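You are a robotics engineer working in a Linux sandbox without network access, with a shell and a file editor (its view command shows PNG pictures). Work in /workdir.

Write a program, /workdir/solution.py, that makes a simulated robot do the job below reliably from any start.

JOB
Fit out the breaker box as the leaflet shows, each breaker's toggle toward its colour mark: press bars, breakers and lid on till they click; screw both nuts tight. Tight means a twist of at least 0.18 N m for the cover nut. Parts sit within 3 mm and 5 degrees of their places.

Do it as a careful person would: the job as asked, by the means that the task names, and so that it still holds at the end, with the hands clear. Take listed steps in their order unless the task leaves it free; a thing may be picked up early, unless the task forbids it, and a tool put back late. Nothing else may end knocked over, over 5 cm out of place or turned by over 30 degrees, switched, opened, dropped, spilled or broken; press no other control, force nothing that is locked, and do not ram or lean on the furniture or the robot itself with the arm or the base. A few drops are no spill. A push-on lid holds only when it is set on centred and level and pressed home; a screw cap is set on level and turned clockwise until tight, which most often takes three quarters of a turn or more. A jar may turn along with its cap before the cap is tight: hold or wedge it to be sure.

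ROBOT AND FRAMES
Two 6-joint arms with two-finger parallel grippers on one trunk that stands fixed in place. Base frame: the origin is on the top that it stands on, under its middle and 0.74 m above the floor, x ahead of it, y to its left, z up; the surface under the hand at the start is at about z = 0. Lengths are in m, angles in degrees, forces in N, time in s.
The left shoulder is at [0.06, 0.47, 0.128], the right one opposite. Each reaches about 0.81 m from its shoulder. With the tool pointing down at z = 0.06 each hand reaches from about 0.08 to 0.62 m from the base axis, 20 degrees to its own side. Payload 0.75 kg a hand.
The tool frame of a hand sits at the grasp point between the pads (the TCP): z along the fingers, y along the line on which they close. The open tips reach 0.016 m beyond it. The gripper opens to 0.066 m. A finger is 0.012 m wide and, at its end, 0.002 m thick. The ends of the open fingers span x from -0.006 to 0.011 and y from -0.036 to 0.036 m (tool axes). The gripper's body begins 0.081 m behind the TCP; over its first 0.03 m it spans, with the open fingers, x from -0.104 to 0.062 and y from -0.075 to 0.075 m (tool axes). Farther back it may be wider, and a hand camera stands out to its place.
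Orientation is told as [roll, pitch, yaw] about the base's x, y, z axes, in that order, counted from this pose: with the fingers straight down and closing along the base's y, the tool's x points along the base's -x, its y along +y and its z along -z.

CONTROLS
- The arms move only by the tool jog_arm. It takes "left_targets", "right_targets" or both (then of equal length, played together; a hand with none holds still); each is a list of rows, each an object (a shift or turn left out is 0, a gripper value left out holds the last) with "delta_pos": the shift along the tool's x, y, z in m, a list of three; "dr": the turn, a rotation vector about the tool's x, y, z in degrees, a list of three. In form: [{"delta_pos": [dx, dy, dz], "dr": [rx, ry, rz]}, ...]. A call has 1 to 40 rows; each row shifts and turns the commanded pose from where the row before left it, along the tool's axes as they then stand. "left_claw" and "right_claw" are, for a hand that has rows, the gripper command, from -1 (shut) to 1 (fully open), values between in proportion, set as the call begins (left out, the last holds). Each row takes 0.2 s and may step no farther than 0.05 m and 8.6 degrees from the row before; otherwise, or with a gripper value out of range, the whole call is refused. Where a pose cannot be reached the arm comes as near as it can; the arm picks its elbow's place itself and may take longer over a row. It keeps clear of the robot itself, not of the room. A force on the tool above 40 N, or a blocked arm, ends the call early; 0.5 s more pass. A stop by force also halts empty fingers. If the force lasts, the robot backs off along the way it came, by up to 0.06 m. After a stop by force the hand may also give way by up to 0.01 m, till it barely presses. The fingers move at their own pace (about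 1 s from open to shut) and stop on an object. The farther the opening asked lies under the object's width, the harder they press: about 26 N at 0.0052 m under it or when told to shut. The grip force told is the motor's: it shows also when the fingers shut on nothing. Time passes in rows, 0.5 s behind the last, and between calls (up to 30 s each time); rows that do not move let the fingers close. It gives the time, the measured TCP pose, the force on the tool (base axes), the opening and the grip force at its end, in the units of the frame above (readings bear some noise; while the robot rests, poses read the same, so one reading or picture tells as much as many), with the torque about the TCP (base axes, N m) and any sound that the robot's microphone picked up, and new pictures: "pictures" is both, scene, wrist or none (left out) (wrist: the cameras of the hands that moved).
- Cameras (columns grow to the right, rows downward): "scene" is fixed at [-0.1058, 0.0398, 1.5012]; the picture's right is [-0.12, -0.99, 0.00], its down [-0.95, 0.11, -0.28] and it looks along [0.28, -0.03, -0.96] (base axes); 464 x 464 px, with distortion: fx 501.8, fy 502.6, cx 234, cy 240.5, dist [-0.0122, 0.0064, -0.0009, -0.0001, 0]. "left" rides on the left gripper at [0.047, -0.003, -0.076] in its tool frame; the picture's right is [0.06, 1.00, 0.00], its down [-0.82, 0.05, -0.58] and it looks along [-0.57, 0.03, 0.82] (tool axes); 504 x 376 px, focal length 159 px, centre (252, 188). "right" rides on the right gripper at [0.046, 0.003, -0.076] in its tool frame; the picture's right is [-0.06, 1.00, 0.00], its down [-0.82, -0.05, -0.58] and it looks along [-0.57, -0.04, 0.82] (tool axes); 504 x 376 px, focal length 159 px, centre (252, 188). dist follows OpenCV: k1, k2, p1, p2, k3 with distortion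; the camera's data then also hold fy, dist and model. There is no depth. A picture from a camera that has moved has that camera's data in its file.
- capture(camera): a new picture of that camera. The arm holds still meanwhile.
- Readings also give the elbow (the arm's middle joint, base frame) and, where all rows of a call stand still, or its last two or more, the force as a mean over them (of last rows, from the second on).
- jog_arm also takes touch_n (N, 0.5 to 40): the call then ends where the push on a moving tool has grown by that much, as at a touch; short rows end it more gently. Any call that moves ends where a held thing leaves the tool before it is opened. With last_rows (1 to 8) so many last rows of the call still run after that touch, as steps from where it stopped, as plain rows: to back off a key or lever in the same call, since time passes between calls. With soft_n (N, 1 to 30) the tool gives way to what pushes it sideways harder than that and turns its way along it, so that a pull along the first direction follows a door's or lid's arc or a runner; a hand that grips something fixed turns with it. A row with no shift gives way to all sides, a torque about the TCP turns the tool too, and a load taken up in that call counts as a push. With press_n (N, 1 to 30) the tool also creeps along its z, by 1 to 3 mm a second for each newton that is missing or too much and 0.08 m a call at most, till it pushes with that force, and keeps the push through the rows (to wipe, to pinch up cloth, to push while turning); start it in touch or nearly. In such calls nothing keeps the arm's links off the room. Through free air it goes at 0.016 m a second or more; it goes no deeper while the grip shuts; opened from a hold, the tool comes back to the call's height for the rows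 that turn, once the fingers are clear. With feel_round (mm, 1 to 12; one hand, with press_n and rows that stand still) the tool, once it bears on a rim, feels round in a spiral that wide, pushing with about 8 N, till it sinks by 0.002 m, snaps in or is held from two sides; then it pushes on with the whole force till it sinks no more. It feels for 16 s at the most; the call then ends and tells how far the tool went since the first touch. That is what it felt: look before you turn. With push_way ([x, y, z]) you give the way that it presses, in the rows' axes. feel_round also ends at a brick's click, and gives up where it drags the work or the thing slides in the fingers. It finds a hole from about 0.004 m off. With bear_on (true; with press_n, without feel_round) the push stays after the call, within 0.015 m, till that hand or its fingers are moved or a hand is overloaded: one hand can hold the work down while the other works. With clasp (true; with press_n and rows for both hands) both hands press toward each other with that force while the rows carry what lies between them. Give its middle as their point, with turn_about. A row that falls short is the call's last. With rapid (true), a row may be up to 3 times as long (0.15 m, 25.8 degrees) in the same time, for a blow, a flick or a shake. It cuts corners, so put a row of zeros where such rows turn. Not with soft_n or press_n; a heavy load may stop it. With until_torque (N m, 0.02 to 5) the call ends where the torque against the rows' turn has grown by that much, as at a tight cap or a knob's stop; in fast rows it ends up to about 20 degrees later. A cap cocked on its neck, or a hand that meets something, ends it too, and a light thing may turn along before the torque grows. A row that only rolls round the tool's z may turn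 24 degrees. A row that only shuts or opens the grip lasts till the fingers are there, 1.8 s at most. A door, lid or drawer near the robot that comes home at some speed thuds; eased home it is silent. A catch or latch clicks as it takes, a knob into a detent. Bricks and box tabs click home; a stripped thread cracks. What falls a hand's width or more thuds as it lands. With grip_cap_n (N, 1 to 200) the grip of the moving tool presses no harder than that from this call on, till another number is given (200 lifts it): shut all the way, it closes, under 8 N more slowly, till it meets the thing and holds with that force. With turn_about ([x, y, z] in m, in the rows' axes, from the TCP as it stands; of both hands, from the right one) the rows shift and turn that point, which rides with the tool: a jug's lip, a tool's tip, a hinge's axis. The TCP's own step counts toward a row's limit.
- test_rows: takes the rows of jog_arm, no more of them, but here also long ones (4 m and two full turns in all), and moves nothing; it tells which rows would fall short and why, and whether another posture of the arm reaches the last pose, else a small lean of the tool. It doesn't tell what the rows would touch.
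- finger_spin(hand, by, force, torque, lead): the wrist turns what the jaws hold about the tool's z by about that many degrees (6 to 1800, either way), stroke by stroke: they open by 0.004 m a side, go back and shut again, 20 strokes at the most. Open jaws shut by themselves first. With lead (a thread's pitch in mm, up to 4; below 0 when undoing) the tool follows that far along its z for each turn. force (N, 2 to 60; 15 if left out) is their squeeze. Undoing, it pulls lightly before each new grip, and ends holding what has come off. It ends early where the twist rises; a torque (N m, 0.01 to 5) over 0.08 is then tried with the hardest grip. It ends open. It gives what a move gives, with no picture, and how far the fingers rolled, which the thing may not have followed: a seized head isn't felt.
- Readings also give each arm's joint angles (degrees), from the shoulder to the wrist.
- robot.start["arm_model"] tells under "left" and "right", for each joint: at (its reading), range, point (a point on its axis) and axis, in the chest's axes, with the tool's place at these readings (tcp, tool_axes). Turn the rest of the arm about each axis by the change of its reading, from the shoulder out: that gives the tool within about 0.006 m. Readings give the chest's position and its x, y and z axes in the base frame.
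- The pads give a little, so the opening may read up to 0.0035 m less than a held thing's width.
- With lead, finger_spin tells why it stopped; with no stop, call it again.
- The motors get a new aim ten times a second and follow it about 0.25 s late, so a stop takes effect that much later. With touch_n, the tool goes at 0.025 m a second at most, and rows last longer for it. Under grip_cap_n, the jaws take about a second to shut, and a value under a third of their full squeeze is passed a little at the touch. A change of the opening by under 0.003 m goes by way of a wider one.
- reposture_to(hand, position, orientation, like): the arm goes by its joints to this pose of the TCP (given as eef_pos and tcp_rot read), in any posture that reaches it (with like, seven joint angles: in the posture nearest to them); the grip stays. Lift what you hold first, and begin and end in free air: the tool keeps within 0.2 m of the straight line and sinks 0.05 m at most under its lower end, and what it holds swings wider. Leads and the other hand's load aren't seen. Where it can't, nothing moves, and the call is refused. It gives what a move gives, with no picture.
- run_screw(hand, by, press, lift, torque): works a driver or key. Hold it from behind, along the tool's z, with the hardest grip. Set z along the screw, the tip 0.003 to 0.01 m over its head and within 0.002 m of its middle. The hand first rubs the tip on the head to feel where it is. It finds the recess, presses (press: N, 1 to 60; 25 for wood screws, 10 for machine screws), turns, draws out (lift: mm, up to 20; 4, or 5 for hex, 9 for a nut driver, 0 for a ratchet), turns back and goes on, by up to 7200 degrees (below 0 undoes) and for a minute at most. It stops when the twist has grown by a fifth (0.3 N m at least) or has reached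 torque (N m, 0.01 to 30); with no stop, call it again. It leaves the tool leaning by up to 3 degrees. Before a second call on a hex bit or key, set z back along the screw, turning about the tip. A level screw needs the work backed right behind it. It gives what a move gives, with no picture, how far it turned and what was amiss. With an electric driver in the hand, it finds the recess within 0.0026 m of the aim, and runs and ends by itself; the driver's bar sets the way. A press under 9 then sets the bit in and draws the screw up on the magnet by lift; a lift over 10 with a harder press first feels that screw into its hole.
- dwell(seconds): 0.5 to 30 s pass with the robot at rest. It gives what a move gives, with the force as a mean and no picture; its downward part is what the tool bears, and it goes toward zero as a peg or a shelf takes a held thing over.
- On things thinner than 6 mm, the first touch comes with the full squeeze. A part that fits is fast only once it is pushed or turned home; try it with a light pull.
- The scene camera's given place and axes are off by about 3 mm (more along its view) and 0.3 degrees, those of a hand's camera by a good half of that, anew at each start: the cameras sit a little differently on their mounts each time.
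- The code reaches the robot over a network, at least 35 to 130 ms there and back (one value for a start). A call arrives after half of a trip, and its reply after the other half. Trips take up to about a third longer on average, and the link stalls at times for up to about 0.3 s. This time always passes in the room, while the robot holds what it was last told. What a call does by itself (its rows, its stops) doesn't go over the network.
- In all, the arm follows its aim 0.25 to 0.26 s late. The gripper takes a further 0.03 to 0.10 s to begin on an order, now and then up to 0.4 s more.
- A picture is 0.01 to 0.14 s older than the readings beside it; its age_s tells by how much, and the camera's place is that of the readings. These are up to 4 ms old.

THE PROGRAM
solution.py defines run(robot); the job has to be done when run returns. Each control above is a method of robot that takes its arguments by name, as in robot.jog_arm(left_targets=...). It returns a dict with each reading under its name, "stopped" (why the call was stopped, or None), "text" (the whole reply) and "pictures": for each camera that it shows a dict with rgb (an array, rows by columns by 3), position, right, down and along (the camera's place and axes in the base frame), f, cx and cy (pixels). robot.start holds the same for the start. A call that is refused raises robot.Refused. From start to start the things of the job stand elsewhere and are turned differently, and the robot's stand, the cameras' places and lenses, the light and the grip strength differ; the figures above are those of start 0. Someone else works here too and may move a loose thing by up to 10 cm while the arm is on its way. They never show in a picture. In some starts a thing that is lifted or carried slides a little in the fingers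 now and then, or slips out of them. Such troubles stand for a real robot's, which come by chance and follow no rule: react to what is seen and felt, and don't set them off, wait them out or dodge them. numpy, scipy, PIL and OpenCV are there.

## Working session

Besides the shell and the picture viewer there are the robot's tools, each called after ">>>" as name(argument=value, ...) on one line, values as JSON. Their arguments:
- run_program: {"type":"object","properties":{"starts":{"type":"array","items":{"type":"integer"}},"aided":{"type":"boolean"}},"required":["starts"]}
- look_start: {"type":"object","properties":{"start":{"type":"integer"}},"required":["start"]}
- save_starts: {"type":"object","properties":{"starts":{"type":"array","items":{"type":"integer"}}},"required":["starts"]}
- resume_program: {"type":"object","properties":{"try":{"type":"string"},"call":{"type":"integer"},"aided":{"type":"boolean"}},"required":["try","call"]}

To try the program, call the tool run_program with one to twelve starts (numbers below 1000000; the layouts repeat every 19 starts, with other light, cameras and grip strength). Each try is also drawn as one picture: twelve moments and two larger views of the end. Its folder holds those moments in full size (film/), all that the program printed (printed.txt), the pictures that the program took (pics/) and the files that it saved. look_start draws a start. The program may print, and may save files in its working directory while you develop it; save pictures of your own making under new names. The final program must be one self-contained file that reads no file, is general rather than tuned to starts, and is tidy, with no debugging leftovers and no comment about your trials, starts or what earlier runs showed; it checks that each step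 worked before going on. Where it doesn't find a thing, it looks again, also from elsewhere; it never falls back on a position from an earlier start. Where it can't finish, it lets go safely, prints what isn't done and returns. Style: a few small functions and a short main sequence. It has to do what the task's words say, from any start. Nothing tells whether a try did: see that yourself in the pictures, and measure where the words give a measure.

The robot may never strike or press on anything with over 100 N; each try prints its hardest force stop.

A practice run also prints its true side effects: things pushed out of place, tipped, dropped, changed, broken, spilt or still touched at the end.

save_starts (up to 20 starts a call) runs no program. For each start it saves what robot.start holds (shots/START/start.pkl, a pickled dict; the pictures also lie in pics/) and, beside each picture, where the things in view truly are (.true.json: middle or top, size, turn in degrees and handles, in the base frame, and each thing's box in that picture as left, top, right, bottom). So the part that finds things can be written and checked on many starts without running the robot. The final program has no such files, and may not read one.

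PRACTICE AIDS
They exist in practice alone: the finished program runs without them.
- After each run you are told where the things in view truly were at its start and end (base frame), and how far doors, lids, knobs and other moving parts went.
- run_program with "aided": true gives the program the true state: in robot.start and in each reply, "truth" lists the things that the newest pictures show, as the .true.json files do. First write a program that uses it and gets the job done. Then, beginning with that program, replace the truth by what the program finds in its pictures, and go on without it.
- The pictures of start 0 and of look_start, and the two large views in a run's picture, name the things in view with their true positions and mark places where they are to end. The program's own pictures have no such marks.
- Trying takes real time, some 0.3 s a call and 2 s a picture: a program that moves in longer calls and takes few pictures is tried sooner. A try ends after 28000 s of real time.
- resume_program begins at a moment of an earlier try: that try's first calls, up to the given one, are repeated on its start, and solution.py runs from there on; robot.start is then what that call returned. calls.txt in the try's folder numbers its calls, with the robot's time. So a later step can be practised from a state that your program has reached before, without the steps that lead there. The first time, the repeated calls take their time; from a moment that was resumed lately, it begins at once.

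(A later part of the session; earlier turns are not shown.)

```bash
cd /workdir; cat src/h_job.py
```

```text
# ---------------------------------------------------------------- choosing how to move a part

Move = collections.namedtuple("Move", "cost thing arm grip start end final")


def stances(bench, thing, T, holds, taking):
    """For each arm and grip, the cost at which they take or leave the thing at T, and its pose as turned for that."""
    bodies, rise = bench.obstacles(thing), 0.035 if taking else thing.kind.shape.high[2] + 0.012
    poses, costs = [T @ turn(z=yaw) for yaw in thing.kind.turns], {}
    for arm, grip in holds:
        cost = [stance_cost(arm, P @ grip.tool, grip.taking if taking else grip.leaving, bodies, rise) for P in poses]
        if min(cost) < np.inf:
            costs[arm, grip] = min(cost) + grip.cost / 2, poses[np.argmin(cost)]
    return costs


def easiest(thing, starts, ends, final):
    moves = [Move(starts[hold][0] + ends[hold][0], thing, *hold, starts[hold][1], ends[hold][1], final)
             for hold in starts if hold in ends]
    return min(moves, key=lambda move: move.cost, default=Move(np.inf, thing, *[None] * 5))


def by_way_of(bench, thing, rest, holds, ends):
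    """Like ends, but for leaving the thing at a free spot from which it is taken on to one of those ends."""
    costs = {}
    for spot in bench.free_spots(thing, rest):
        there = stances(bench, thing, spot, holds, True)
        onward = 1.5 + easiest(thing, there, ends, False).cost
        costs.update({hold: (cost + onward, T) for hold, (cost, T) in there.items() if cost + onward < costs.get(hold, [np.inf])[0]})
    return costs


def plan(bench, kind, goal):
    """The easiest move that takes a part to its goal, or else to a free spot from which the rest is easier."""
    if not bench.loose(kind):
        raise Mishap(f"no {kind.name} is to be seen")
    holds = list(itertools.product(bench.arms, kind.grips))
    ends = stances(bench, bench.loose(kind)[0], goal, holds, False)
    starts = {thing: stances(bench, thing, thing.pose, holds, True) for thing in bench.loose(kind)}
    moves = [easiest(thing, starts[thing], ends, True) for thing in starts if thing.pose[2, 2] > 0.8]
    if not any(move.cost < 4 + ends[move.arm, move.grip][0] < 9 for move in moves if move.arm):
        thing = max(starts, key=lambda thing: len(starts[thing]))
        rests = [HERE]
        if thing.pose[2, 2] <= 0.8 and kind.fallen is not None:
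            rests.append(max(either_way(kind, kind.fallen), key=lambda T: T[2, :3] @ thing.pose[2, :3]))
        for rest in rests:
            ends = by_way_of(bench, thing, rest, dict.fromkeys([*starts[thing], *ends] if len(rests) == 1 else holds), ends)
            moves.append(easiest(thing, starts[thing], ends, False))
    best = min(moves, key=lambda move: move.cost)
    if best.cost == np.inf:
        raise Mishap(f"there is no way to take the {kind.name} to its place")
    return best


# ---------------------------------------------------------------- taking a part and letting it go

def rise(arm, *heights):
    arm.follow([arm.within_reach(raised(arm.tool(), height * MM), 0.597) for height in heights])


def refit(bench, view, thing, prior):
    """Find a thing where it is expected; it is taken to lie flat unless the picture clearly says otherwise."""
    shape, others = thing.kind.shape, bench.bodies(thing)
    fit = best_fit(view, shape, [thing.pose], prior, others)
    if fit.pose[2, 2] > 0.995:
        level = shift(*fit.pose[:3, 3]) @ turn(z=heading(fit.pose))
        flat = Fit(view, [(shape, HERE)], level, spread(1.5, (0.4, 0.4, 2)), others, FINE)
        fit = flat if flat.score > fit.score - 0.04 else fit
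    if fit.score > 0.2 and hue_error(view, shape, fit.pose, others) < 0.25:
        thing.pose = fit.pose
        return fit.score
    return 0.0


def inspect(bench, arm, thing):
    """Look closely at a thing and its neighbours before reaching in between them."""
    view = arm.look()
    score = refit(bench, view, thing, spread(4, 4))
    if not score:
        raise Mishap(f"the {thing.kind.name} is not where it was")
    for T in either_way(thing.kind, thing.pose)[1:]:
        if best_fit(view, thing.kind.shape, [T], spread(1, 1), bench.bodies(thing)).score > score + 0.02:
            thing.pose = T
            return False
    for other in bench.things:
        if other is not thing and not other.step and apart(other.pose, thing.pose)[0] < 0.07:
            refit(bench, view, other, spread(3, 3))
    return True


def check_hold(bench, arm, view, doubt):
    """See how the thing lies in the hand; it can slide between the pads, but hardly across them."""
    others, axes = bench.bodies(arm.load), np.kron(np.eye(2), arm.tool()[:3, :3])
    prior = axes @ spread((doubt, 0.6, doubt), (0.6, 1.5 * doubt, 0.6)) @ axes.T
    return Fit(view, [(arm.load.kind.shape, HERE)], arm.load.pose, prior, others, FINE)


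def pick_up(bench, move):
    """Take the thing; False if a close look shows that the move has to be planned anew."""
    arm, thing, grip = move.arm, move.thing, move.grip
    thing.pose, others = move.start, bench.obstacles(thing)
    overs = [arm.within_reach(raised(thing.pose @ grip.tool, height)) for height in (0.05, 0.07, 0.09)]
    bench.go(arm, max(overs, key=lambda T: clearance(place(T, grip.taking), others, 0.012)), grip.opening)
    if not inspect(bench, arm, thing) or clearance(place(thing.pose @ grip.tool, grip.taking), bench.obstacles(thing)) < 0:
        return False
    for height in (arm.tool()[2, 3] - (thing.pose @ grip.tool)[2, 3], 0.022):
        over = arm.within_reach(raised(thing.pose @ grip.tool, height), 0.597)
        arm.move(over, 0.012)
    arm.settle(over, 1.2 * MM, 2)
    if not refit(bench, arm.look(), thing, spread(1.5, 1.5)):
        raise Mishap(f"the {thing.kind.name} is not where it was")
    T = thing.pose @ grip.tool
    arm.follow(line(arm.tool(), raised(T, 0.015), 0.004, 3) + line(raised(T, 0.015), raised(T, 0.004), 0.006, 3))
    arm.move(T, 0.003)
    arm.grip(0)
    aside = step_between(inv(grip.tool), inv(arm.tool()) @ thing.pose) * [1, 0, 1, 0, 1, 0]
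    thing.home = thing.pose
    arm.load, arm.hold, arm.width = thing, nudged(inv(grip.tool), aside), grip.width
    rise(arm, 0, 3, 7, 11, 16, 25, 37, 50)
    fit = check_hold(bench, arm, arm.look(), 1.5)
    if fit.score > 0.2:
        arm.hold = inv(arm.tool()) @ fit.pose
    return True


def let_go(arm, gap):
    thing, arm.load = arm.load, None
    thing.pose = arm.tool() @ arm.hold
    arm.grip(gap)
    rise(arm, 3, 8, 15, 25, 40)


def set_down(bench, arm, spot):
    bench.go(arm, arm.carrying(raised(spot, 0.03)))
    arm.move(arm.carrying(raised(spot, 0.006)), 0.008)
    arm.follow(line(arm.tool(), arm.carrying(raised(spot, -0.002)), 0.002, 3), 1, touching=True)
    arm.relax()
    let_go(arm, arm.width + 0.01)


# ---------------------------------------------------------------- putting a part in and making it fast

# Where to feel for an opening, one try after the other: x and y in mm, yaw in degrees.
PECKS = [(0, 0, 0), (0, 0, 0), (0.9, 0, 0), (-0.9, 0, 0), (0, 0.9, 0), (0, -0.9, 0), (0.5, 0.5, 0.4), (-0.5, -0.5, -0.4),
         (1.4, -1, 0), (-1.4, 1, 0), (1.4, 1, -0.3), (-1.4, -1, 0.3), (0, -1.8, 0), (0, 1.8, 0)]
SEATED = 2.4 * MM


def take_aim(bench, arm):
    """Sight the box, and see whether the thing has slid in the fingers."""
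    view = arm.look()
    bench.sight_box(arm, view)
    same, slid = check_hold(bench, arm, view, 0.05), check_hold(bench, arm, view, 3.0)
    if slid.score > max(0.2, same.score + 0.05):
        arm.hold = inv(arm.tool()) @ slid.pose


def sink(bench, arm, aim):
    """Lower the thing in short stages till it clicks or comes to a stand; gives its height over the seat."""
    def height():
        return (arm.tool() @ arm.hold)[2, 3] - aim[2, 3]

    since, latches = len(bench.sounds), arm.load.kind.button is not None
    while True:
        lower = max(height() - 7 * MM, -MM)
        T = arm.carrying(raised(aim, lower))
        arm.follow(line(arm.tool(), T, 0.0015, 3), 1, touching=True)
        for pushes, needed in (([3, 4], lambda: height() > lower + 3 * MM), ([5, 9, 12], lambda: latches and height() < SEATED),
                               ([15, 18], lambda: latches and height() < SEATED)):
            if needed() and not (latches and "snap" in bench.clicks(since)):
                arm.follow([T] * len(pushes), 1, pushes=pushes, touching=True)
        if latches and "snap" in bench.clicks(since) and height() < 2 * SEATED:
            return 0.0
        if height() < SEATED or height() > lower + 3 * MM:
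            return max(height(), SEATED * latches)


def feel_in(bench, arm, step, goal):
    """Set the thing into its place; where it is held up, lift it a little and try beside."""
    height = step.rim
    for count, (x, y, yaw) in enumerate(PECKS):
        aim = shift(x * MM, y * MM + step.aside) @ goal @ turn(z=yaw)
        over = arm.carrying(raised(aim, height + 0.0035))
        arm.move(over, 0.004)
        arm.settle(over, tries=4)
        height = sink(bench, arm, aim)
        if height < SEATED or (height < step.rim / 2 and count > 2 and not step.kind.button):
            return
        arm.relax()
        arm.move(arm.carrying(raised(aim, height + 0.007)), 0.004)
        if count % 3 == 0:
            take_aim(bench, arm)
        height = min(height, step.rim)
    raise Mishap(f"the {step.kind.name} does not go in")


def insert(bench, arm, step, goal):
    """Put the thing in; one that clicks is let go under pressure, so that the fingers do not pry it out again."""
    thing, lane = arm.load, shift(y=step.lane) @ goal
    over = raised(lane, step.kind.shape.high[2] + 0.012)
    bench.go(arm, arm.carrying(over))
    take_aim(bench, arm)
    arm.settle(arm.carrying(raised(over, -0.004)), MM, 3)
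    arm.move(arm.carrying(raised(lane, step.rim + 0.009)), 0.007)
    take_aim(bench, arm)
    feel_in(bench, arm, step, goal)
    if not step.kind.button:
        arm.relax()
    thing.step = step
    try:
        let_go(arm, arm.width + 5 * MM)
    finally:
        thing.pose = goal


def put_in(bench, step):
    """Fetch a part, by way of a free spot if need be, and put it in."""
    goal = bench.box @ step.seat
    for _ in range(5):
        move = plan(bench, step.kind, goal)
        if move.final and move.thing.kind is COVER:  # it will hide the box, so the arm learns that place beforehand
            bench.go(move.arm, raised(move.end @ move.grip.tool, 0.05), FULL_GAP)
            bench.sight_box(move.arm, move.arm.look())
        if pick_up(bench, move):
            if move.final:
                return insert(bench, move.arm, step, move.end)
            set_down(bench, move.arm, move.end)
    raise Mishap(f"the {step.kind.name} cannot be taken as it has to be")


def look_at_seat(bench, arm, thing, play=0.0):
    """The pose at which a thing is seen in its place, or up to play below; one that is elsewhere counts as loose."""
    step, thing.step, seat = thing.step, None, raised(thing.pose, -play / 2)
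    for _ in range(3):
        view = arm.look()
        if thing.kind is not COVER:
            bench.sight_box(arm, view)
        fit = best_fit(view, thing.kind.shape, [seat], spread((2, 2, 2 + play / 4 / MM), 1.5), bench.bodies(thing))
        error = np.abs(step_between(seat, fit.pose))
        if fit.score > 0.2 and (error < np.r_[3 * MM, 3 * MM, 2.5 * MM + play / 2, np.radians([5] * 3)]).all():
            thing.step = step
            return fit.pose
        bench.go(arm, arm.within_reach(raised(arm.tool(), 0.01) @ turn(z=-40 * np.sign(arm.q[5])) @ shift(-0.01)))
    thing.pose = fit.pose
    raise Mishap(f"the {thing.kind.name} does not sit in its place")


def press(bench, thing):
    """Press a part down with the shut fingertips till it clicks, or has been pressed as hard as that takes."""
    point, bodies = place(thing.pose, MM * np.array(thing.kind.button)), bench.obstacles(thing)
    ways = [(arm, shift(*point) @ turn(z=yaw) @ turn(y=-lean) @ DOWN @ shift(*-CORNERS[int(lean < 0)]))
            for arm in bench.arms for yaw in (-90, 90) for lean in range(-45, 50, 5) if abs(lean) >= 10]
    costs = [stance_cost(arm, T, hand_points(0), bodies, 0.03) + 2 * (arm is not bench.busy) + apart(T, arm.tool())[1] / 180
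             for arm, T in ways]
    if min(costs) == np.inf:
        return
    arm, T = ways[np.argmin(costs)]
    bench.go(arm, raised(T, 0.028), FULL_GAP / 2)
    bench.sight_box(arm, arm.look())
    arm.move(raised(T, 0.018), 0.004, gap=0)
    arm.settle(raised(T, 0.014), 0.8 * MM, 3)
    since = len(bench.sounds)
    arm.follow(line(arm.tool(), raised(T, 0.003), 0.004, 3) + [T], touching=True)
    for push in (12, 19):
        if "snap" not in bench.clicks(since):
            arm.follow([T] * 3, 1, pushes=[push - 5, push - 2, push], touching=True)
    rise(arm, 2, 6, 14, 28)


def make_fast(bench, thing):
    """Press the part and those beside it, the nearest first, while a latch is open."""
    row = [other for other in bench.things if other.step and other.step.lane and thing.kind not in (*BARS, LID)] or [thing]
    row.sort(key=lambda other: apart(other.pose, thing.pose)[0])
    if row[0] is thing and bench.clicks(0)[-1:] == ["snap"]:
        row.append(row.pop(0))
    for suspect in row * 2:
        for _ in range(5):
            if bench.open_latches() <= 0:
                return
            since = len(bench.sounds)
            press(bench, suspect)
            if bench.clicks(since)[-1:] != ["pop"]:
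                break
    if bench.open_latches() > 0:
        bench.busy.grip(FULL_GAP)
        look_at_seat(bench, bench.busy, thing)
        print(f"A latch near the {thing.kind.name} has not been heard to take again.")
        bench.miscount += bench.open_latches()


STROKE, NUT_GAP = 310, 0.04


def twist(arm, angle, step, torque):
    """One clockwise stroke on a nut, and back with the fingers open; True if the nut withstood the torque."""
    arm.grip(0)
    stopped = abs(arm.gap - 0.023) < 0.003 and arm.roll(angle, step, touching=True, until_torque=torque)
    if abs(arm.gap - 0.023) >= 0.003:
        raise Mishap("the fingers have no hold on the nut")
    arm.grip(NUT_GAP)
    arm.roll(-STROKE / 2 - np.degrees(arm.q[5]), 23)
    return bool(stopped) and "torque" in stopped


def screw_tight(bench, nut):
    """Turn a nut down, stroke by stroke, till it withstands a twist well above the one asked for."""
    arm = min(bench.arms, key=lambda arm: arm.stretch(nut.pose))
    T = shift(*nut.pose[:3, 3] + (20 * MM - NUT_RUN) * UP) @ DOWN
    T = T @ turn(z=-STROKE / 2 - np.degrees(arm.joints(T)[5]))
    bench.go(arm, raised(T, 0.035), FULL_GAP)
    T = shift(*look_at_seat(bench, arm, nut, NUT_RUN)[:2, 3] - nut.pose[:2, 3]) @ T
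    bench.go(arm, raised(T, 0.025), NUT_GAP)
    arm.settle(raised(T, 0.02), 0.7 * MM, 3)
    arm.move(T, 0.005)
    for _ in range(16):
        arm.settle(T @ shift(-MM), 1.2 * MM, 2, 1.5)
        if twist(arm, STROKE, 23, 0.15):
            arm.settle(T @ shift(-3 * MM), 1.2 * MM, 3, 1.5)
            if twist(arm, 60, 4, 0.27):
                break
    else:
        raise Mishap("the nut does not get tight")
    arm.move(raised(T, 0.035), 0.008)
    arm.grip(FULL_GAP)
    if look_at_seat(bench, arm, nut, NUT_RUN)[2, 3] > nut.pose[2, 3] - NUT_RUN / 2:
        raise Mishap("the nut is stuck above the cover")
    nut.pose = raised(nut.pose, -NUT_RUN)


def fit_part(bench, step):
    """Put a part in, unless it is in already, and make it fast."""
    if not any(thing.step is step for thing in bench.things):
        put_in(bench, step)
    thing = next(thing for thing in bench.things if thing.step is step)
    if step.kind is NUT:
        screw_tight(bench, thing)
    elif not step.kind.button:
        bench.busy.grip(FULL_GAP)
        look_at_seat(bench, bench.busy, thing)
    make_fast(bench, thing)


# ---------------------------------------------------------------- the job

def get_clear(bench):
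    """Put down what is still held and take the hand away; gives the point where it was."""
    arm = bench.busy or bench.arms[0]
    point, thing = arm.tool()[:3, 3], arm.load
    if thing and arm.holds():
        set_down(bench, arm, thing.home)
    else:
        arm.load = None
        arm.grip(arm.gap + 0.006)
        rise(arm, 3, 8, 15, 25, 40, 60)
    return point


def do_step(bench, step):
    for attempt in range(6):
        try:
            if attempt:
                bench.take_stock(get_clear(bench))
            return fit_part(bench, step)
        except Mishap as mishap:
            print(f"Mishap: {mishap}.")
    raise Mishap(f"the {step.kind.name} could not be fitted")


def run(robot):
    bench, steps = Bench(robot), list(STEPS)
    try:
        bench.find_box()
        for arm in bench.arms:
            bench.calibrate(arm)
        bench.take_stock()
        while steps:
            do_step(bench, steps[0])
            steps.pop(0)
    except (Mishap, robot.Refused) as mishap:
        print(f"Stopped: {mishap}. Not done: {', '.join(step.kind.name for step in steps)}.")
        with contextlib.suppress(Mishap, robot.Refused):
            get_clear(bench)
    with contextlib.suppress(Mishap, robot.Refused):
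        bench.park()
```

```bash
cd /workdir; cat src/e_arm.py src/f_plan.py
```

```text
# ---------------------------------------------------------------- an arm that learns its own errors

# What is learnt: joint offsets, joint slack, sag of shoulder and elbow, camera mount, place of the base.
OFFSETS, SLACK, SAG, MOUNT, BASE = slice(0, 6), slice(6, 12), slice(12, 14), slice(14, 20), slice(20, 23)
DOUBT = np.r_[np.radians([2, 1.5, 2, 3, 3, 3, .05, .06, .12, .1, .12, .15, .5, .5]),
              [1.3 * MM] * 3, np.radians([.25] * 3), 7 * MM, 7 * MM, 1 * MM]
SLIDING = np.r_[np.radians(0.03), np.zeros(19), MM, MM, 0.3 * MM]  # how the errors change as the box slides by 1 mm
FINGER = MM * np.array([(11, 0, 14), (0.5, 0, 14), (11, 2.5, 14), (0.5, 2.5, 14), (-21, 7, -62), (-21, 24, -62),
                        (20, 5, -42), (20, 22, -42)])
KNUCKLE = MM * np.array([(x, y, z) for x, z in ((21, -42), (28, -47), (29, -62), (20, -80), (-16, -80), (-16, -62))
                         for y in (7, 25)])
FULL_GAP = 0.066
GIVE = np.radians([0.1, 0.2, 0.1, 0.6, 0.6, 0.6])  # how far each joint yields to 1 N m


class Mishap(Exception):
    """Something did not go as it should."""


class Arm:
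    """Poses are true tool poses in the frame in which the box is known."""

    def __init__(self, robot, name, sounds):
        start = robot.start
        self.robot, self.name, self.sounds = robot, name, sounds
        self.load, self.hold, self.width = None, None, 0.0  # the thing held, its pose in the tool's frame, its width
        self.shoulder = np.add(start["arm_model"][name]["point"][1], start["chest position"])
        self.side = np.sign(self.shoulder[1])
        self.errors, self.doubt = np.zeros(len(DOUBT)), np.diag(DOUBT ** 2)
        self.play = np.zeros(6)  # how far each joint's command lies beyond its reading in free air
        self.strain = np.zeros(6)  # and how much farther while the tool pushes
        self.mount = shift(46.5 * MM, -2.9 * MM * self.side, -75.4 * MM) @ turn(-35.1, 0, 90 - 3.45 * self.side)
        self.read(start)

    def read(self, reply):
        self.reply, self.gap = reply, reply[self.name + "_finger_gap"]
        self.sounds.append(reply.get("heard") or "")
        read = shift(*reply[self.name + "_eef_pos"]) @ turn(*reply[self.name + "_tcp_rot"]) @ DOWN
        self.q = joints_for(self.shoulder, read)

    # -- calibration

    @staticmethod
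    def joint_errors(q, errors):
        levers = np.array([0.6 * np.sin(q[1] + 0.2) + 0.4 * np.cos(q[1] + q[2]), np.cos(q[1] + q[2])]) - 0.8
        return errors[OFFSETS] + errors[SLACK] + np.r_[0, errors[SAG] * levers, 0, 0, 0]

    def tool(self, errors=None):
        errors = self.errors if errors is None else errors
        return chain(self.shoulder + errors[BASE], self.q + self.joint_errors(self.q, errors))[-1]

    def camera(self, errors=None):
        errors = self.errors if errors is None else errors
        return self.tool(errors) @ nudged(self.mount, errors[MOUNT])

    def joints(self, T):
        """The readings at which the tool truly is at T."""
        q = joints_for(self.shoulder + self.errors[BASE], T)
        return q - self.joint_errors(q - self.errors[OFFSETS], self.errors)

    def look(self):
        reply = self.robot.capture(camera=self.name)
        self.sounds.append(reply.get("heard") or "")
        return self.aim(View(reply["pictures"][self.name]))

    def aim(self, view):
        """Give a picture the camera's pose and blank out the fingers."""
        view.pose, view.hidden = self.camera(), np.zeros_like(view.hidden)
        for side, piece in itertools.product((-1, 1), (FINGER, KNUCKLE)):
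            uv, _ = view.project(place(self.tool(), (piece + [0, self.gap / 2, 0]) * [1, side, 1]))
            cv2.fillConvexPoly(view.hidden, cv2.convexHull(uv.clip(-3000, 3000).round().astype(np.int32)), 1)
        view.hidden = cv2.dilate(view.hidden, np.ones((7, 7)))
        return view

    def sight_rates(self, origin):
        """How a fixed frame seems to move, in this camera's picture, for each error of the arm."""
        camera = self.camera()
        return np.array([step_between(origin, camera @ inv(self.camera(self.errors + d)) @ origin)
                         for d in np.eye(len(DOUBT)) * 1e-5]).T / 1e-5

    def learn(self, rates, step, cov):
        """Kalman update from the posterior (step, cov) of a fit whose prior came from these rates."""
        prior = rates @ self.doubt @ rates.T
        gain = self.doubt @ rates.T @ np.linalg.inv(prior)
        self.errors = self.errors + gain @ step
        self.doubt = self.doubt - gain @ (prior - cov) @ gain.T

    def forget_slack(self, moved):
        kept = np.ones(len(DOUBT))
        kept[SLACK] = np.exp(-np.degrees(np.abs(moved).max()) / 25)
        self.errors = self.errors * kept
        self.doubt = self.doubt * np.outer(kept, kept) + np.diag((1 - kept ** 2) * DOUBT ** 2)

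    # -- motion

    def play_limits(self, q):
        """The play at which each joint starts to move backward, and forward, against its friction."""
        radius = np.hypot(*chain(np.zeros(3), q)[4][:2, 3])
        return (np.radians([-0.15, 0.35 - 4.9 * radius, -0.5, -0.15, -0.3, -0.2]),
                np.radians([0.15, 0.15, 0.5, 0.15, 0.25, 0.2]))

    def jog(self, commands, touching=False, gap=None, **options):
        """Send commanded poses as rows and keep track of the play; only a touching move may be stopped."""
        before, rows = self.q, [inv(A) @ B for A, B in zip([self.command()] + commands, commands)]
        if gap is not None:
            options[self.name + "_claw"] = float(np.clip(2 * gap / FULL_GAP - 1, -1, 1))
        options[self.name + "_targets"] = [
            {"delta_pos": D[:3, 3].round(7).tolist(),
             "dr": Rotation.from_matrix(D[:3, :3]).as_rotvec(degrees=True).round(5).tolist()} for D in rows]
        self.read(self.robot.jog_arm(**options))
        stopped, beyond = self.reply["stopped"], joints_for(self.shoulder, commands[-1]) - self.q
        self.play = np.clip(beyond, *self.play_limits(self.q)) * (not stopped)
        self.strain = (beyond - self.play) * (touching and not stopped)
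        self.forget_slack(self.q - before)
        if self.load and not self.holds():
            raise Mishap(f"the {self.load.kind.name} is no longer held as it was")
        if stopped and not touching:
            raise Mishap(stopped)
        return stopped

    def command(self):
        return chain(self.shoulder, self.q + self.play + self.strain)[-1]

    def commands_along(self, poses, pushes):
        """Commanded poses that take the tool through these poses while it pushes down with these forces."""
        q, play, commands = self.q, self.play, []
        for T, push in zip(poses, pushes):
            goal = self.joints(T)
            backward, forward = self.play_limits(goal)
            share = np.clip(np.abs(goal - q) / np.radians(0.1), 0, 1)
            q, play = goal, play + share * (np.where(goal > q, forward, backward) - play)
            commands.append(chain(self.shoulder, q + play - push * GIVE * jacobian(self.shoulder, q)[2])[-1])
        return commands

    def follow(self, poses, rest=0, pushes=0.0, **options):
        commands = []
        for command in self.commands_along(poses, np.ones(len(poses)) * pushes):
            commands += line(commands[-1] if commands else self.command(), command, 0.048, 8.4)
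        commands += commands[-1:] * rest
        while len(commands) > 40:
            self.jog(commands[:36], **options)
            commands = line(self.command(), commands[36], 0.048, 8.4) + commands[37:]
        return self.jog(commands, **options)

    def move(self, T, step=0.03, **options):
        return self.follow(line(self.tool(), T, step, 7), **options)

    def settle(self, T, within=0.5 * MM, tries=6, tilt=0.6):
        """Creep up on T until the readings say that the tool is there, or a little below."""
        tolerance = np.r_[within, within, 2 * MM, np.radians([tilt] * 3)]
        for _ in range(tries):
            short = T[2, 3] - self.tool()[2, 3]
            aim = raised(T, -short) if 0 < short < 4 * MM else T
            error = step_between(self.tool(), aim) / tolerance
            if np.abs(error).max() < 1:
                return True
            rates = jacobian(self.shoulder, self.q) / tolerance[:, None]
            steps = np.linalg.solve(rates.T @ rates + np.eye(6) / np.radians(0.3) ** 2, rates.T @ error)
            self.follow([nudged(self.tool(), rates @ steps * tolerance)] if np.abs(error).max() < 3 else [aim])
        return False

    def relax(self):
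        """Stop pushing, without leaving the place."""
        self.jog(line(self.command(), chain(self.shoulder, self.q + self.play / 2)[-1], 0.02, 4))

    def roll(self, angle, step, **options):
        """Turn the wrist alone; positive is clockwise from above."""
        turns = np.linspace(0, angle, int(abs(angle) / step) + 2)[1:]
        return self.jog([self.command() @ turn(z=a) for a in turns], **options)

    def grip(self, gap):
        self.jog([self.command()] * 3, touching=True, gap=gap)

    def holds(self):
        return abs(self.gap + MM - self.width) < 3.5 * MM

    def carrying(self, T):
        """The tool's pose at which the thing held is at T."""
        return T @ inv(self.hold)

    def crossing(self, A, B):
        """A way from A to B round the shoulder, on which the wrist rolls the way that its range allows."""
        ends = []
        for P in (A, B):
            (x, y, z), q = P[:3, 3] - self.shoulder, np.degrees(self.joints(P))
            lean = unit(np.cross(-UP, P[:3, 2])) * np.arccos(np.clip(-P[2, 2], -1, 1))
            yaw = heading(nudged(P, np.r_[0, 0, 0, -lean]) @ inv(DOWN))
            ends.append(np.r_[np.hypot(x, y), np.arctan2(y, x), z, lean, yaw + 360 * np.round((q[0] - q[5] - yaw) / 360)])
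        change = ends[1] - ends[0]
        length = np.linalg.norm(change[:3] * [1, (ends[0][0] + ends[1][0]) / 2, 1])
        count = int(max(length / 0.03, np.hypot(np.degrees(np.linalg.norm(change[3:6])), change[6]) / 7)) + 1
        return [nudged(turn(z=yaw) @ DOWN, np.r_[self.shoulder + [r * np.cos(a), r * np.sin(a), z], lean])
                for r, a, z, *lean, yaw in np.linspace(*ends, count + 1)]

    def stretch(self, T):
        return np.linalg.norm(T[:3, 3] - HAND * T[:3, 2] - self.shoulder)

    def within_reach(self, T, limit=0.59):
        """T, leant away from the shoulder as far as it takes to reach it."""
        axis = unit(np.cross(T[:3, 2], T[:3, 3] - self.shoulder))
        for _ in range(45):
            if self.stretch(T) <= limit:
                break
            T = nudged(T, np.r_[0, 0, 0, np.radians(1) * axis])
        return T


def line(A, B, step, angle):
    """Poses from A (left out) to B, no farther apart than step and angle."""
    distance, turned = apart(A, B)
    count = int(max(distance / step, turned / angle)) + 1
    return [nudged(A, step_between(A, B) * (k + 1) / count) for k in range(count)]


# ---------------------------------------------------------------- room for the hand

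def cloud(x, y, z, spacing):
    """Points on the faces of a cuboid given by ranges in mm."""
    axes = [np.linspace(a, b, int(np.ceil((b - a) / spacing)) + 1) for a, b in (x, y, z)]
    grid = np.stack(np.meshgrid(*axes), -1).reshape(-1, 3)
    return MM * grid[((grid == grid.min(0)) | (grid == grid.max(0))).any(1)]


FINGER_POINTS = np.concatenate([cloud((-1 - 20 * k, 10 + 13 * k), (5 * k, 2.5 + 20 * k), (16 - 66 * k,) * 2, 6 + 10 * k)
                                for k in (0, 0.06, 0.12, 0.2, 0.3, 0.42, 0.55, 0.7, 0.85, 1, 1.2)])
HAND_POINTS = np.concatenate([cloud((-22, 26), (-75, 75), (-100, -81), 15), cloud((-104, -30), (-24, 24), (-135, -98), 15),
                              cloud((36, 62), (-12, 12), (-90, -70), 12), cloud((-25, 28), (-32, 32), (-230, -100), 25)])
ELBOW_POINTS = 0.05 * np.r_[np.eye(3), -np.eye(3)]


def hand_points(*gaps):
    fingers = np.concatenate([FINGER_POINTS + [0, gap / 2, 0] for gap in gaps])
    return np.concatenate([fingers, fingers * [1, -1, 1], HAND_POINTS])


def arm_points(arm, T, points):
    """The tool's points and the elbow, with the tool at T."""
    return np.r_[place(T, points), chain(arm.shoulder, arm.joints(T))[2][:3, 3] + ELBOW_POINTS]


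def clearance(points, bodies, enough=0.02):
    """How near the points come to one of the bodies."""
    least, middle = enough, points.mean(0)
    radius = np.linalg.norm(points - middle, axis=1).max() + enough
    for shape, T in bodies:
        back = inv(T)
        centre = place(back, middle)
        if np.linalg.norm(centre - np.clip(centre, shape.low, shape.high)) < radius:
            local = place(back, points)
            local = local[np.all((local > shape.low - enough) & (local < shape.high + enough), 1)]
            if len(local):
                least = min(least, np.maximum.reduceat(local @ shape.normals.T - shape.offsets, shape.firsts, 1).min())
    return least


def awkwardness(arm, T):
    """0 for a pose that is easy for the arm, infinite for one out of reach."""
    stretch = arm.stretch(T)
    if stretch > 0.595 or T[2, 2] > -0.55:
        return np.inf
    q = arm.joints(T)
    if (q < JOINT_RANGE[0] + 0.1).any() or (q > JOINT_RANGE[1] - 0.1).any() or q[4] < 0.3 or abs(q[3]) > 1.6:
        return np.inf
    return (max(0.0, stretch - 0.55) / 0.03) ** 2 + (max(0.0, abs(q[5]) - 2.4) / 0.4) ** 2


def stance_cost(arm, T, points, bodies, rise):
    """The cost of standing at T among the bodies, and of rising from there."""
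    cost = awkwardness(arm, T)
    if cost < np.inf:
        cost += 0.3 * awkwardness(arm, raised(T, rise))
    if cost < np.inf:
        room = clearance(arm_points(arm, T, points), bodies)
        cost += np.inf if room < 0.5 * MM else (4 * MM / room) ** 2 + (np.degrees(np.arccos(-0.999999 * T[2, 2])) / 35) ** 2
    return cost


# ---------------------------------------------------------------- kinds of parts, and the leaflet's steps

PAD = MM * np.array([4.5, 0.0, 11.0])  # between the pads, just behind the fingertips, in the tool's frame
CORNERS = MM * np.array([(9.0, 0.0, 16.0), (0.0, 0.0, 16.0)])  # of the shut fingertips; the lower one presses


class Grip:
    """The tool's pose in a part's frame; sizes in mm, low being the height of the lowest fingertip."""

    def __init__(self, low, yaw, lean, aside, width, spare, cost):
        height = low + 5 * np.cos(np.radians(lean)) + 5.5 * abs(np.sin(np.radians(lean)))
        self.tool = turn(z=yaw) @ shift(aside * MM, 0, height * MM) @ turn(y=lean) @ DOWN @ shift(*-PAD)
        self.width, self.opening = width * MM, min(FULL_GAP, (width + 2 * spare) * MM)
        self.cost = cost + 0.1 * abs(aside)
        self.taking, self.leaving = hand_points(self.opening, self.width), hand_points(self.width + 5 * MM, self.width)


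def grips(low, width, spare, yaws=(90,), asides=(0,), cost=0.0):
    leans = [*range(-50, 51, 5), -105, -90, -75, -60, 60, 75, 90, 105]
    return [Grip(low, yaw, lean, aside, width, spare, cost) for yaw, lean, aside in itertools.product(yaws, leans, asides)]


class Kind:
    """turns are the yaws that leave a part the same; fallen tips it on its side; button is where it is pressed (mm)."""

    def __init__(self, name, shape, holds, turns=(0, 180), fallen=None, button=None):
        self.name, self.shape, self.turns, self.fallen, self.button = name, shape, turns, fallen, button
        self.points = cloud(*np.c_[shape.low, shape.high] / MM, 15)
        self.grips = [g for g in holds if clearance(place(g.tool, hand_points(g.opening)), [(shape, np.eye(4))]) > 3 * MM]


BAR_GRIPS = grips(8.5, 12, 6) + grips(8.5, 12, 2.7, cost=3.0) + grips(4, 56, 5, (0,), (-3, 0, 3), 2.0)
NOSE_GRIPS = grips(48, 45, 8, (90, -90), (-2, 0, 2))
BARS = [Kind(name + " bar", bar_shape(colour), BAR_GRIPS, fallen=turn(y=90), button=(0, 0, 23.4))
        for name, colour in (("earth", (30, 80, 28)), ("neutral", (32, 52, 105)))]
BREAKERS = {colour: Kind(name + " breaker", breaker_shape(colour), NOSE_GRIPS, (0,), turn(x=90), (6, 0, 65.5))
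            for name, colour in (("yellow", YELLOW), ("red", RED), ("blue", BLUE))}
MAIN = Kind("main block", breaker_shape(WHITE, (-9.1, 9.1)), NOSE_GRIPS, (0,), turn(x=90), (6, 0, 65.5))
COMB = Kind("comb", comb_shape(), grips(13, 6, 6))
COVER = Kind("cover", cover_shape(), grips(61, 52.4, 7))
NUT = Kind("nut", nut_shape(), grips(4, 25, 8), range(0, 360, 30), turn(x=90))
LID = Kind("lid", lid_shape(), grips(10.5, 12, 6), button=(0, 0, 22.6))
KINDS = [COVER, COMB, *BREAKERS.values(), MAIN, LID, *BARS, NUT]  # the plainest first
LOOK_ALIKES = [BARS, list(BREAKERS.values())]
NUT_RUN = 6.5 * MM  # from where a nut comes to rest on its stud down to the cover


class Step:
    """A part's seat in the box and the height over it at which the part first meets the box, in mm.

    To spare its neighbour, a part on the rail comes down in a lane beside its seat and is set on a little aside."""

    def __init__(self, kind, seat, rim, lane=0.0, aside=0.0):
        self.kind, self.seat = kind, shift(*MM * np.array(seat))
        self.rim, self.lane, self.aside = rim * MM, lane * MM, aside * MM


STEPS = [Step(BARS[0], (-68, 50, 4), 5), Step(BARS[1], (-68, -50, 4), 5),
         Step(MAIN, (0, 3.5 * PITCH, RAIL_SEAT), 4.6, -3, -1.2),
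         *(Step(BREAKERS[mark], (0, (2 - k) * PITCH, RAIL_SEAT), 4.6, -3, -1.2) for k, mark in enumerate(MARKS[:-1])),
         Step(BREAKERS[MARKS[-1]], (0, -4 * PITCH, RAIL_SEAT), 21.8, -3),
         Step(COMB, (40, 0, RAIL_SEAT + 33.6), 10),
         Step(COVER, (0, 0, COVER_SEAT), 18.4),
         *(Step(NUT, (0, y, COVER_SEAT + 57.6 + NUT_RUN / MM), 8.4) for y in (STUD_Y, -STUD_Y)),
         Step(LID, (0, 0, COVER_SEAT + 65.4), 7.2)]


class Thing:
    """A part that has been found; home is where it was last taken from, step where it has been put in."""

    def __init__(self, kind, T):
        self.kind, self.pose, self.home, self.step = kind, T, T, None
```

```bash
cd /workdir; cat src/g_bench.py src/d_shapes.py
```

```text
# ---------------------------------------------------------------- what is known of the table, and looking about

HERE = np.eye(4)
HEADROOM = Shape(block(900, 900, (0, 82), WOOD))  # as high as any loose part, wherever it may have been put
COARSE_TO_FINE = ((28, 3.0), (12, 2.0), (5, 1.0), (2, 1.0))
FINE = COARSE_TO_FINE[2:]


def parking_pose(arm):
    return shift(0.29, 0.44 * arm.side, 0.17) @ DOWN


def best_fit(view, shape, guesses, prior, others=()):
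    return max((Fit(view, [(shape, HERE)], T, prior, others) for T in guesses), key=lambda fit: fit.score)


def resting(shape, T):
    """T shifted so that the body lies on the origin."""
    corners = place(T, shape.edges.reshape(-1, 3))
    x, y, _ = (corners.min(0) + corners.max(0)) / 2
    return shift(-x, -y, -min(corners[:, 2].min(), 0)) @ T


def period(kind, rest):
    """The yaw after which a part that lies as rest says looks the same again."""
    return kind.turns[1] if rest is HERE and len(kind.turns) > 1 else 360


def either_way(kind, T):
    """The poses that are easily mistaken for each other."""
    if kind in BARS:
        return [T @ shift(y=k * SCREW_PITCH * MM) for k in (0, -1, 1)]
    return [T, T @ turn(z=180)] if len(kind.turns) == 1 else [T]


def identify(views, masks, kind, guess, others):
    """Check a guess in the pictures that show it best; gives a merit and the pose."""
    points = place(guess, kind.points[::3])[None]
    ranks = np.argsort([-clearness(view, points, mask).mean() for view, mask in zip(views, masks)])
    views, prior = [views[k] for k in ranks[:4]], spread((4, 4, 3), 5)
    fits = [best_fit(view, kind.shape, either_way(kind, guess), prior, others) for view in views[:2]]
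    best = max(fits, key=lambda fit: fit.score)
    if best.score < 0.15:
        return 0.0, guess
    fits += [best_fit(view, kind.shape, [best.pose], spread(2, 2), others) for view in views[2:]]
    scores = np.array([fit.score for fit in fits])
    hues = {alike: np.average([hue_error(view, alike.shape, fit.pose, others) for view, fit in zip(views, fits)], weights=scores)
            for alike in next((group for group in LOOK_ALIKES if kind in group), [kind])}
    return (np.sort(scores)[1:].mean() - hues[kind]) * (hues[kind] == min(hues.values())), best.pose


class Bench:
    def __init__(self, robot):
        self.robot, self.sounds, self.things, self.fixed = robot, [], [], []
        self.arms = [Arm(robot, name, self.sounds) for name in ("left", "right")]
        self.box, self.busy, self.surveys, self.miscount = None, None, 0, 0

    def bodies(self, without=None):
        for arm in self.arms:
            if arm.load:
                arm.load.pose = arm.tool() @ arm.hold
        return self.fixed + [(thing.kind.shape, thing.pose) for thing in self.things if thing is not without]

    def obstacles(self, without=None):
        return self.bodies(without) + [(TABLE_TOP, HERE)]

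    def loose(self, kind):
        return [thing for thing in self.things if thing.kind is kind and not thing.step]

    def missing(self, kind):
        return sum(step.kind is kind for step in STEPS) - sum(thing.kind is kind for thing in self.things)

    def clicks(self, since):
        """The sounds of latches since then: a snap as one takes, a pop as one lets go."""
        return re.findall("snap|pop", " ".join(self.sounds[since:]))

    def open_latches(self):
        """How many of the parts that have been put in are not held by their latches."""
        fitted = sum(bool(thing.step and thing.kind.button) for thing in self.things)
        return fitted - self.clicks(0).count("snap") + self.clicks(0).count("pop") - self.miscount

    # -- getting about

    def route(self, arm, T):
        """Up, across at the least height that leaves room, and down to T."""
        points = hand_points(arm.gap, FULL_GAP)
        if arm.load:
            points = np.r_[points, place(arm.hold, arm.load.kind.points)]
        here, obstacles, most = arm.tool(), self.bodies(arm.load) + [(HEADROOM, HERE)], -np.inf
        for height in np.arange(0.12, 0.27, 0.012):
            way = arm.crossing(*(raised(P, max(0.0, height - P[2, 3])) for P in (here, T)))
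            room = min(clearance(arm_points(arm, arm.within_reach(P), points), obstacles) for P in way)
            if room > most + MM:
                most, across = room, way
            if most > 0.018:
                break
        poses = line(here, across[0], 0.025, 7) + across + line(across[-1], T, 0.025, 7)
        return [arm.within_reach(P) for P in poses[:-1]] + [T]

    def go(self, arm, T, gap=None):
        """Take one arm to T, once the other one is out of the way."""
        if self.busy is not arm:
            self.park()
        self.busy = arm
        arm.follow(self.route(arm, T), gap=gap)

    def park(self):
        if self.busy:
            self.go(self.busy, parking_pose(self.busy))
        self.busy = None

    # -- finding the box and the parts

    def find_box(self):
        for reach in (0.0, 0.05):
            for arm in self.arms:
                arm.move(shift(reach, 0, 0.03) @ parking_pose(arm), gap=FULL_GAP)
            view = View(self.robot.capture(camera="scene")["pictures"]["scene"])
            guesses = [T @ turn(z=yaw) for T in likely_poses([view], [view.hidden], BOX, shift(z=BOARD_TOP), 360, 3) for yaw in (0, 180)]
            box = best_fit(view, BOX, guesses, spread((6, 6, 0.1), (0.01, 0.01, 2)))
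            if box.score > 0.25:
                break
        else:
            raise Mishap("the box is not to be seen")
        self.box, floor = box.pose, raised(box.pose, -BOARD_TOP)
        guesses = [floor @ shift(0.263, y) for y in np.arange(-0.14, 0.15, 0.02)]
        leaflet = best_fit(view, LEAFLET, guesses, spread((8, 12, 0.1), (0.01, 0.01, 2)))
        self.fixed = [(BOX, self.box), (BOARD, self.box), (BRACKETS, self.box), (HOLDER, self.box @ shift(0.195)),
                      (LEAFLET, leaflet.pose), (WALLS, shift(*floor[:2, 3])), (STAND, HERE),
                      *((ARM_BASE, shift(*arm.shoulder[:2])) for arm in self.arms)]

    def sight_box(self, arm, view):
        """Correct the arm's errors by where its picture shows the box and what is fitted in it."""
        marks = [(BOX, self.box)] + [(thing.kind.shape, thing.pose) for thing in self.things if thing.step]
        others = [body for body in self.bodies() if not any(body[1] is T and body[0] is shape for shape, T in marks)]
        origin = shift(*arm.tool()[:3, 3])
        rates, marks = arm.sight_rates(origin), [(shape, inv(origin) @ T) for shape, T in marks]
        for slid, enough in ((0.4, 0.3), (8.0, 0.4)):
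            doubt = arm.doubt + np.diag(slid * SLIDING) ** 2
            prior = rates @ doubt @ rates.T
            vague = np.trace(prior[:3, :3]) > (5 * MM) ** 2 or np.trace(prior[3:, 3:]) > np.radians(1.2) ** 2
            fit = Fit(view, marks, origin, prior, others, COARSE_TO_FINE if vague else FINE)
            if fit.score > enough:
                arm.doubt = doubt
                arm.learn(rates, step_between(origin, fit.pose), fit.cov)
                arm.aim(view)
                return True
        return False

    def calibrate(self, arm):
        """Look at the box from several sides, and so learn the arm's errors."""
        seen = 0
        for yaw, pitch, roll in ((0, 0, 10), (90, 20, 0), (-80, -25, 0), (0, 25, 20), (45, 0, 0), (-40, 10, 10), (0, 0, 0)):
            T = turn(z=-yaw * arm.side) @ turn(x=-roll * arm.side) @ turn(y=-pitch) @ DOWN @ shift(-0.025, 0, -0.11)
            self.go(arm, arm.within_reach(raised(self.box, 0.01) @ T))
            seen += self.sight_box(arm, arm.look())
            if seen == 4:
                return
        raise Mishap(f"the {arm.name} hand's camera does not find the box")

    def survey(self, near):
        """Pictures of the whole table, or of the part near a point; each survey looks from other places."""
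        views, (farther, inward) = [], np.array([(0, 0), (0.04, 0.055), (0.08, 0.025)][self.surveys % 3])
        self.surveys += 1
        for arm in sorted(self.arms, key=lambda arm: arm is not self.busy):
            for row, y in enumerate(self.box[1, 3] + arm.side * (np.arange(0.015, 0.57, 0.11) - inward)):
                for x in (0.24 + farther, 0.47 - farther / 2)[::(-1) ** row]:
                    if near is None or (np.hypot(x - near[0], y - near[1]) < 0.24 and arm.side * (near[1] - self.box[1, 3]) > -0.1):
                        self.go(arm, arm.within_reach(shift(x, y, 0.15) @ turn(z=-90 * arm.side) @ DOWN), FULL_GAP)
                        views.append(arm.look())
        return views

    def accept(self, views, kind, guesses):
        """Add the best of the guesses that the pictures bear out, as many as are missing."""
        others, masks = self.bodies(), self.masks(views)
        for merit, T in sorted((identify(views, masks, kind, T, others) for T in guesses), key=lambda found: -found[0]):
            middle = place(T, (kind.shape.low + kind.shape.high)[None] / 2)
            is_new = clearance(middle, [(thing.kind.shape, thing.pose) for thing in self.things]) > 3 * MM
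            if merit > (0.12 if kind in BARS else 0.27) and self.missing(kind) and is_new:
                self.things.append(Thing(kind, T))

    def masks(self, views):
        return [silhouettes(view, [body for body in self.bodies() if body[0] not in (BOARD, HOLDER)]) for view in views]

    def search(self, views):
        for kind, rest in [(kind, HERE) for kind in KINDS] + [(kind, kind.fallen) for kind in KINDS]:
            if self.missing(kind) and rest is not None:
                lying = raised(resting(kind.shape, rest), 0.7 * BOARD_TOP)
                self.accept(views, kind, likely_poses(views, self.masks(views), kind.shape, lying, period(kind, rest),
                                                      self.missing(kind) + 7))

    def take_stock(self, near=None):
        """Find the loose parts anew, at first only those near a point; look on while any is missing."""
        views = []
        for _ in range(2 if near is None else 3):
            views += self.survey(near)
            for thing in list(self.things):
                if not thing.step and (near is None or np.linalg.norm(thing.pose[:2, 3] - near[:2]) < 0.1):
                    self.things.remove(thing)
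                    self.accept(views, thing.kind, [thing.pose])
            self.search(views)
            if not any(map(self.missing, KINDS)):
                return
            near = None

    def free_spots(self, thing, rest):
        """Poses, at a few roomy places on the board, in which the thing can be set down lying as rest says."""
        kind, others = thing.kind, [body for body in self.bodies(thing) if body[0] is not BOARD]
        grid = [self.box @ shift(x, y) for x in np.arange(-0.08, 0.19, 0.02) for y in np.arange(-0.4, 0.41, 0.02)]
        room = [clearance(place(T, np.outer([0.005, 0.02, 0.06], UP)), others, 0.06) - 0.04 * apart(T, self.box)[0] for T in grid]
        places = []
        for k in np.argsort(room)[::-1]:
            if len(places) < 7 and all(apart(grid[k], T)[0] > 0.09 for T in places):
                places.append(grid[k])
        for T, yaw in itertools.product(places, range(0, period(kind, rest), 30)):
            spot = T @ turn(z=yaw) @ resting(kind.shape, rest)
            on_board = place(inv(self.box) @ spot, kind.points)[:, :2]
            if (on_board > BOARD.low[:2]).all() and (on_board < BOARD.high[:2]).all() \
                    and clearance(place(spot, kind.points), others) > 0.012:
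                yield spot


# ---------------------------------------------------------------- the things, in mm (x ahead, y left, as fitted)

PITCH, RAIL_SEAT, COVER_SEAT, STUD_Y = 18.2, 7.4, 13.5, 125.0
MARKS = (BLUE, RED, YELLOW, YELLOW, BLUE, RED, YELLOW)  # from the main block on
SCREW_PITCH = 10.4  # along a terminal bar
BOARD_TOP = 9 * MM


def box_shape():
    inner = (130, 128, 125)
    solids = [block(84, 144, (0, 4), GREY), *fence(0, 0, 85, 145, 3, (0, 13.5), WHITE, inner),
              block(17.7, 91, (4, 12), STEEL)]
    for slot, colour in enumerate((LABEL, LABEL) + MARKS):
        solids.append(block((-26, -50), around((4 - slot) * PITCH, 8), (4, 4.1), colour))
    for s in (-1, 1):
        solids += [rod(0, s * STUD_Y, 7, (4, 67.6), GREY), rod(0, s * STUD_Y, 2.5, (67.6, 86), GREY),
                   block(20, (s * 82.4, s * 90), (4, 29.2), DARK), *fence(-68, s * 50, 9, 31, 2.8, (4, 9), WHITE, inner),
                   block(around(-68, 6.2), around(s * 50, 28.2), (4, 4.1), DARK)]
    return Shape(*solids)


def breaker_shape(colour, poles=(0,)):
    wide = 8.75 + max(poles)
    solids = [block(45, wide, (4.7, 43.7), WHITE), block(22.4, wide, (43.7, 65.5), colour),
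              block((17.9, 45), wide, (0, 4.7), WHITE), block((-17.9, -45), wide, (0, 4.7), WHITE),
              block((-16, -1), wide - 2, (65.5, 65.6), BLACK), block((-14.6, -8.3), wide - 3.35, (65.5, 73.3), BLACK)]
    if len(poles) == 1:
        solids.append(block((8.5, 17.8), 7.8, (65.5, 65.6), LABEL))
    for y in poles:
        solids.append(block(around(40, 1.45), around(y, 4.7), (43.7, 43.8), BLACK))
        for x in (-34, 30):
            solids += [rod(x, y, 4, (43.7, 43.8), DARK), rod(x, y, 3, (43.7, 43.9), GREY)]
    return Shape(*solids)


def bar_shape(colour):
    screws = [rod(0, k * SCREW_PITCH, 2.4, (23, 23.4), GREY) for k in range(-2, 3)]
    screws += [block(0.4, around(k * SCREW_PITCH, 2.4), (23.4, 23.5), BLACK) for k in range(-2, 3)]
    return Shape(block(5.9, 28, (0, 15), colour), block(4, 26, (15, 23), BRASS), *screws)


def cover_shape():
    solids = [*fence(0, 0, 26.2, 86, 3.2, (54.6, 72.6), WHITE), *fence(0, 0, 85, 145, 3, (0, 54.6), WHITE)]
    for s in (-1, 1):
        solids += [block((s * 26.2, s * 85), 145, (54.6, 57.6), WHITE), block(26.2, (s * 86, s * 145), (54.6, 57.6), WHITE),
                   rod(0, s * STUD_Y, 3.3, (57.6, 57.7), DARK)]
        solids += [block(around(s * (51.1 + 6 * k), 1), 60, (57.6, 57.7), DARK) for k in range(4)]
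    return Shape(*solids)


def lid_shape():
    frame = fence(0, 0, 29.3, 89, 2.9, (0, 7.2), (90, 90, 92))
    for wall in frame:
        wall.colours[2:] = BLACK
    return Shape(*frame, block(5.8, 19.8, (9, 22.6), (105, 105, 107), BLACK))


def comb_shape():
    return Shape(block(3, 81, (10.1, 25), ORANGE))


def nut_shape():
    return Shape(rod(0, 0, 12.4, (0, 17.8), (55, 55, 55)), rod(0, 0, 5.3, (17.8, 17.9), (200, 150, 55)),
                 rod(0, 0, 3.2, (17.8, 18), BLACK))


BOX = box_shape()
BOARD = Shape(block((-120, 240), 450, (-9, 0), MAT))
BRACKETS = Shape(*(block((i * x, i * 91.5), (j * y, j * 151.5), (0, 13), WOOD)
                   for i in (-1, 1) for j in (-1, 1) for x, y in ((85.5, 119.5), (59.5, 145.5))))
TABLE_TOP = Shape(block(900, 900, (-50, 0), WOOD))
HOLDER = Shape(block(8.8, 75.3, (0, 10.8), (125, 95, 65)))
LEAFLET = Shape(block((0, 300), 210, (-2, 0), LABEL, frame=turn(y=-60)),
                Solid([(0, 0), (280, 0), (150, 257)], -209, 209, GREY, frame=turn(x=90)))
WALLS = Shape(block((465, 600), 800, (0, 900), GREY), *(block((-500, 600), (s * 668, s * 800), (0, 900), GREY) for s in (-1, 1)))
STAND = Shape(rod(0, 0, 45, (0, 40), GREY), rod(0, 0, 22, (0, 600), DARK))
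ARM_BASE = Shape(rod(0, 0, 108, (0, 15), BLACK), rod(0, 0, 62, (0, 165), BLACK))
```

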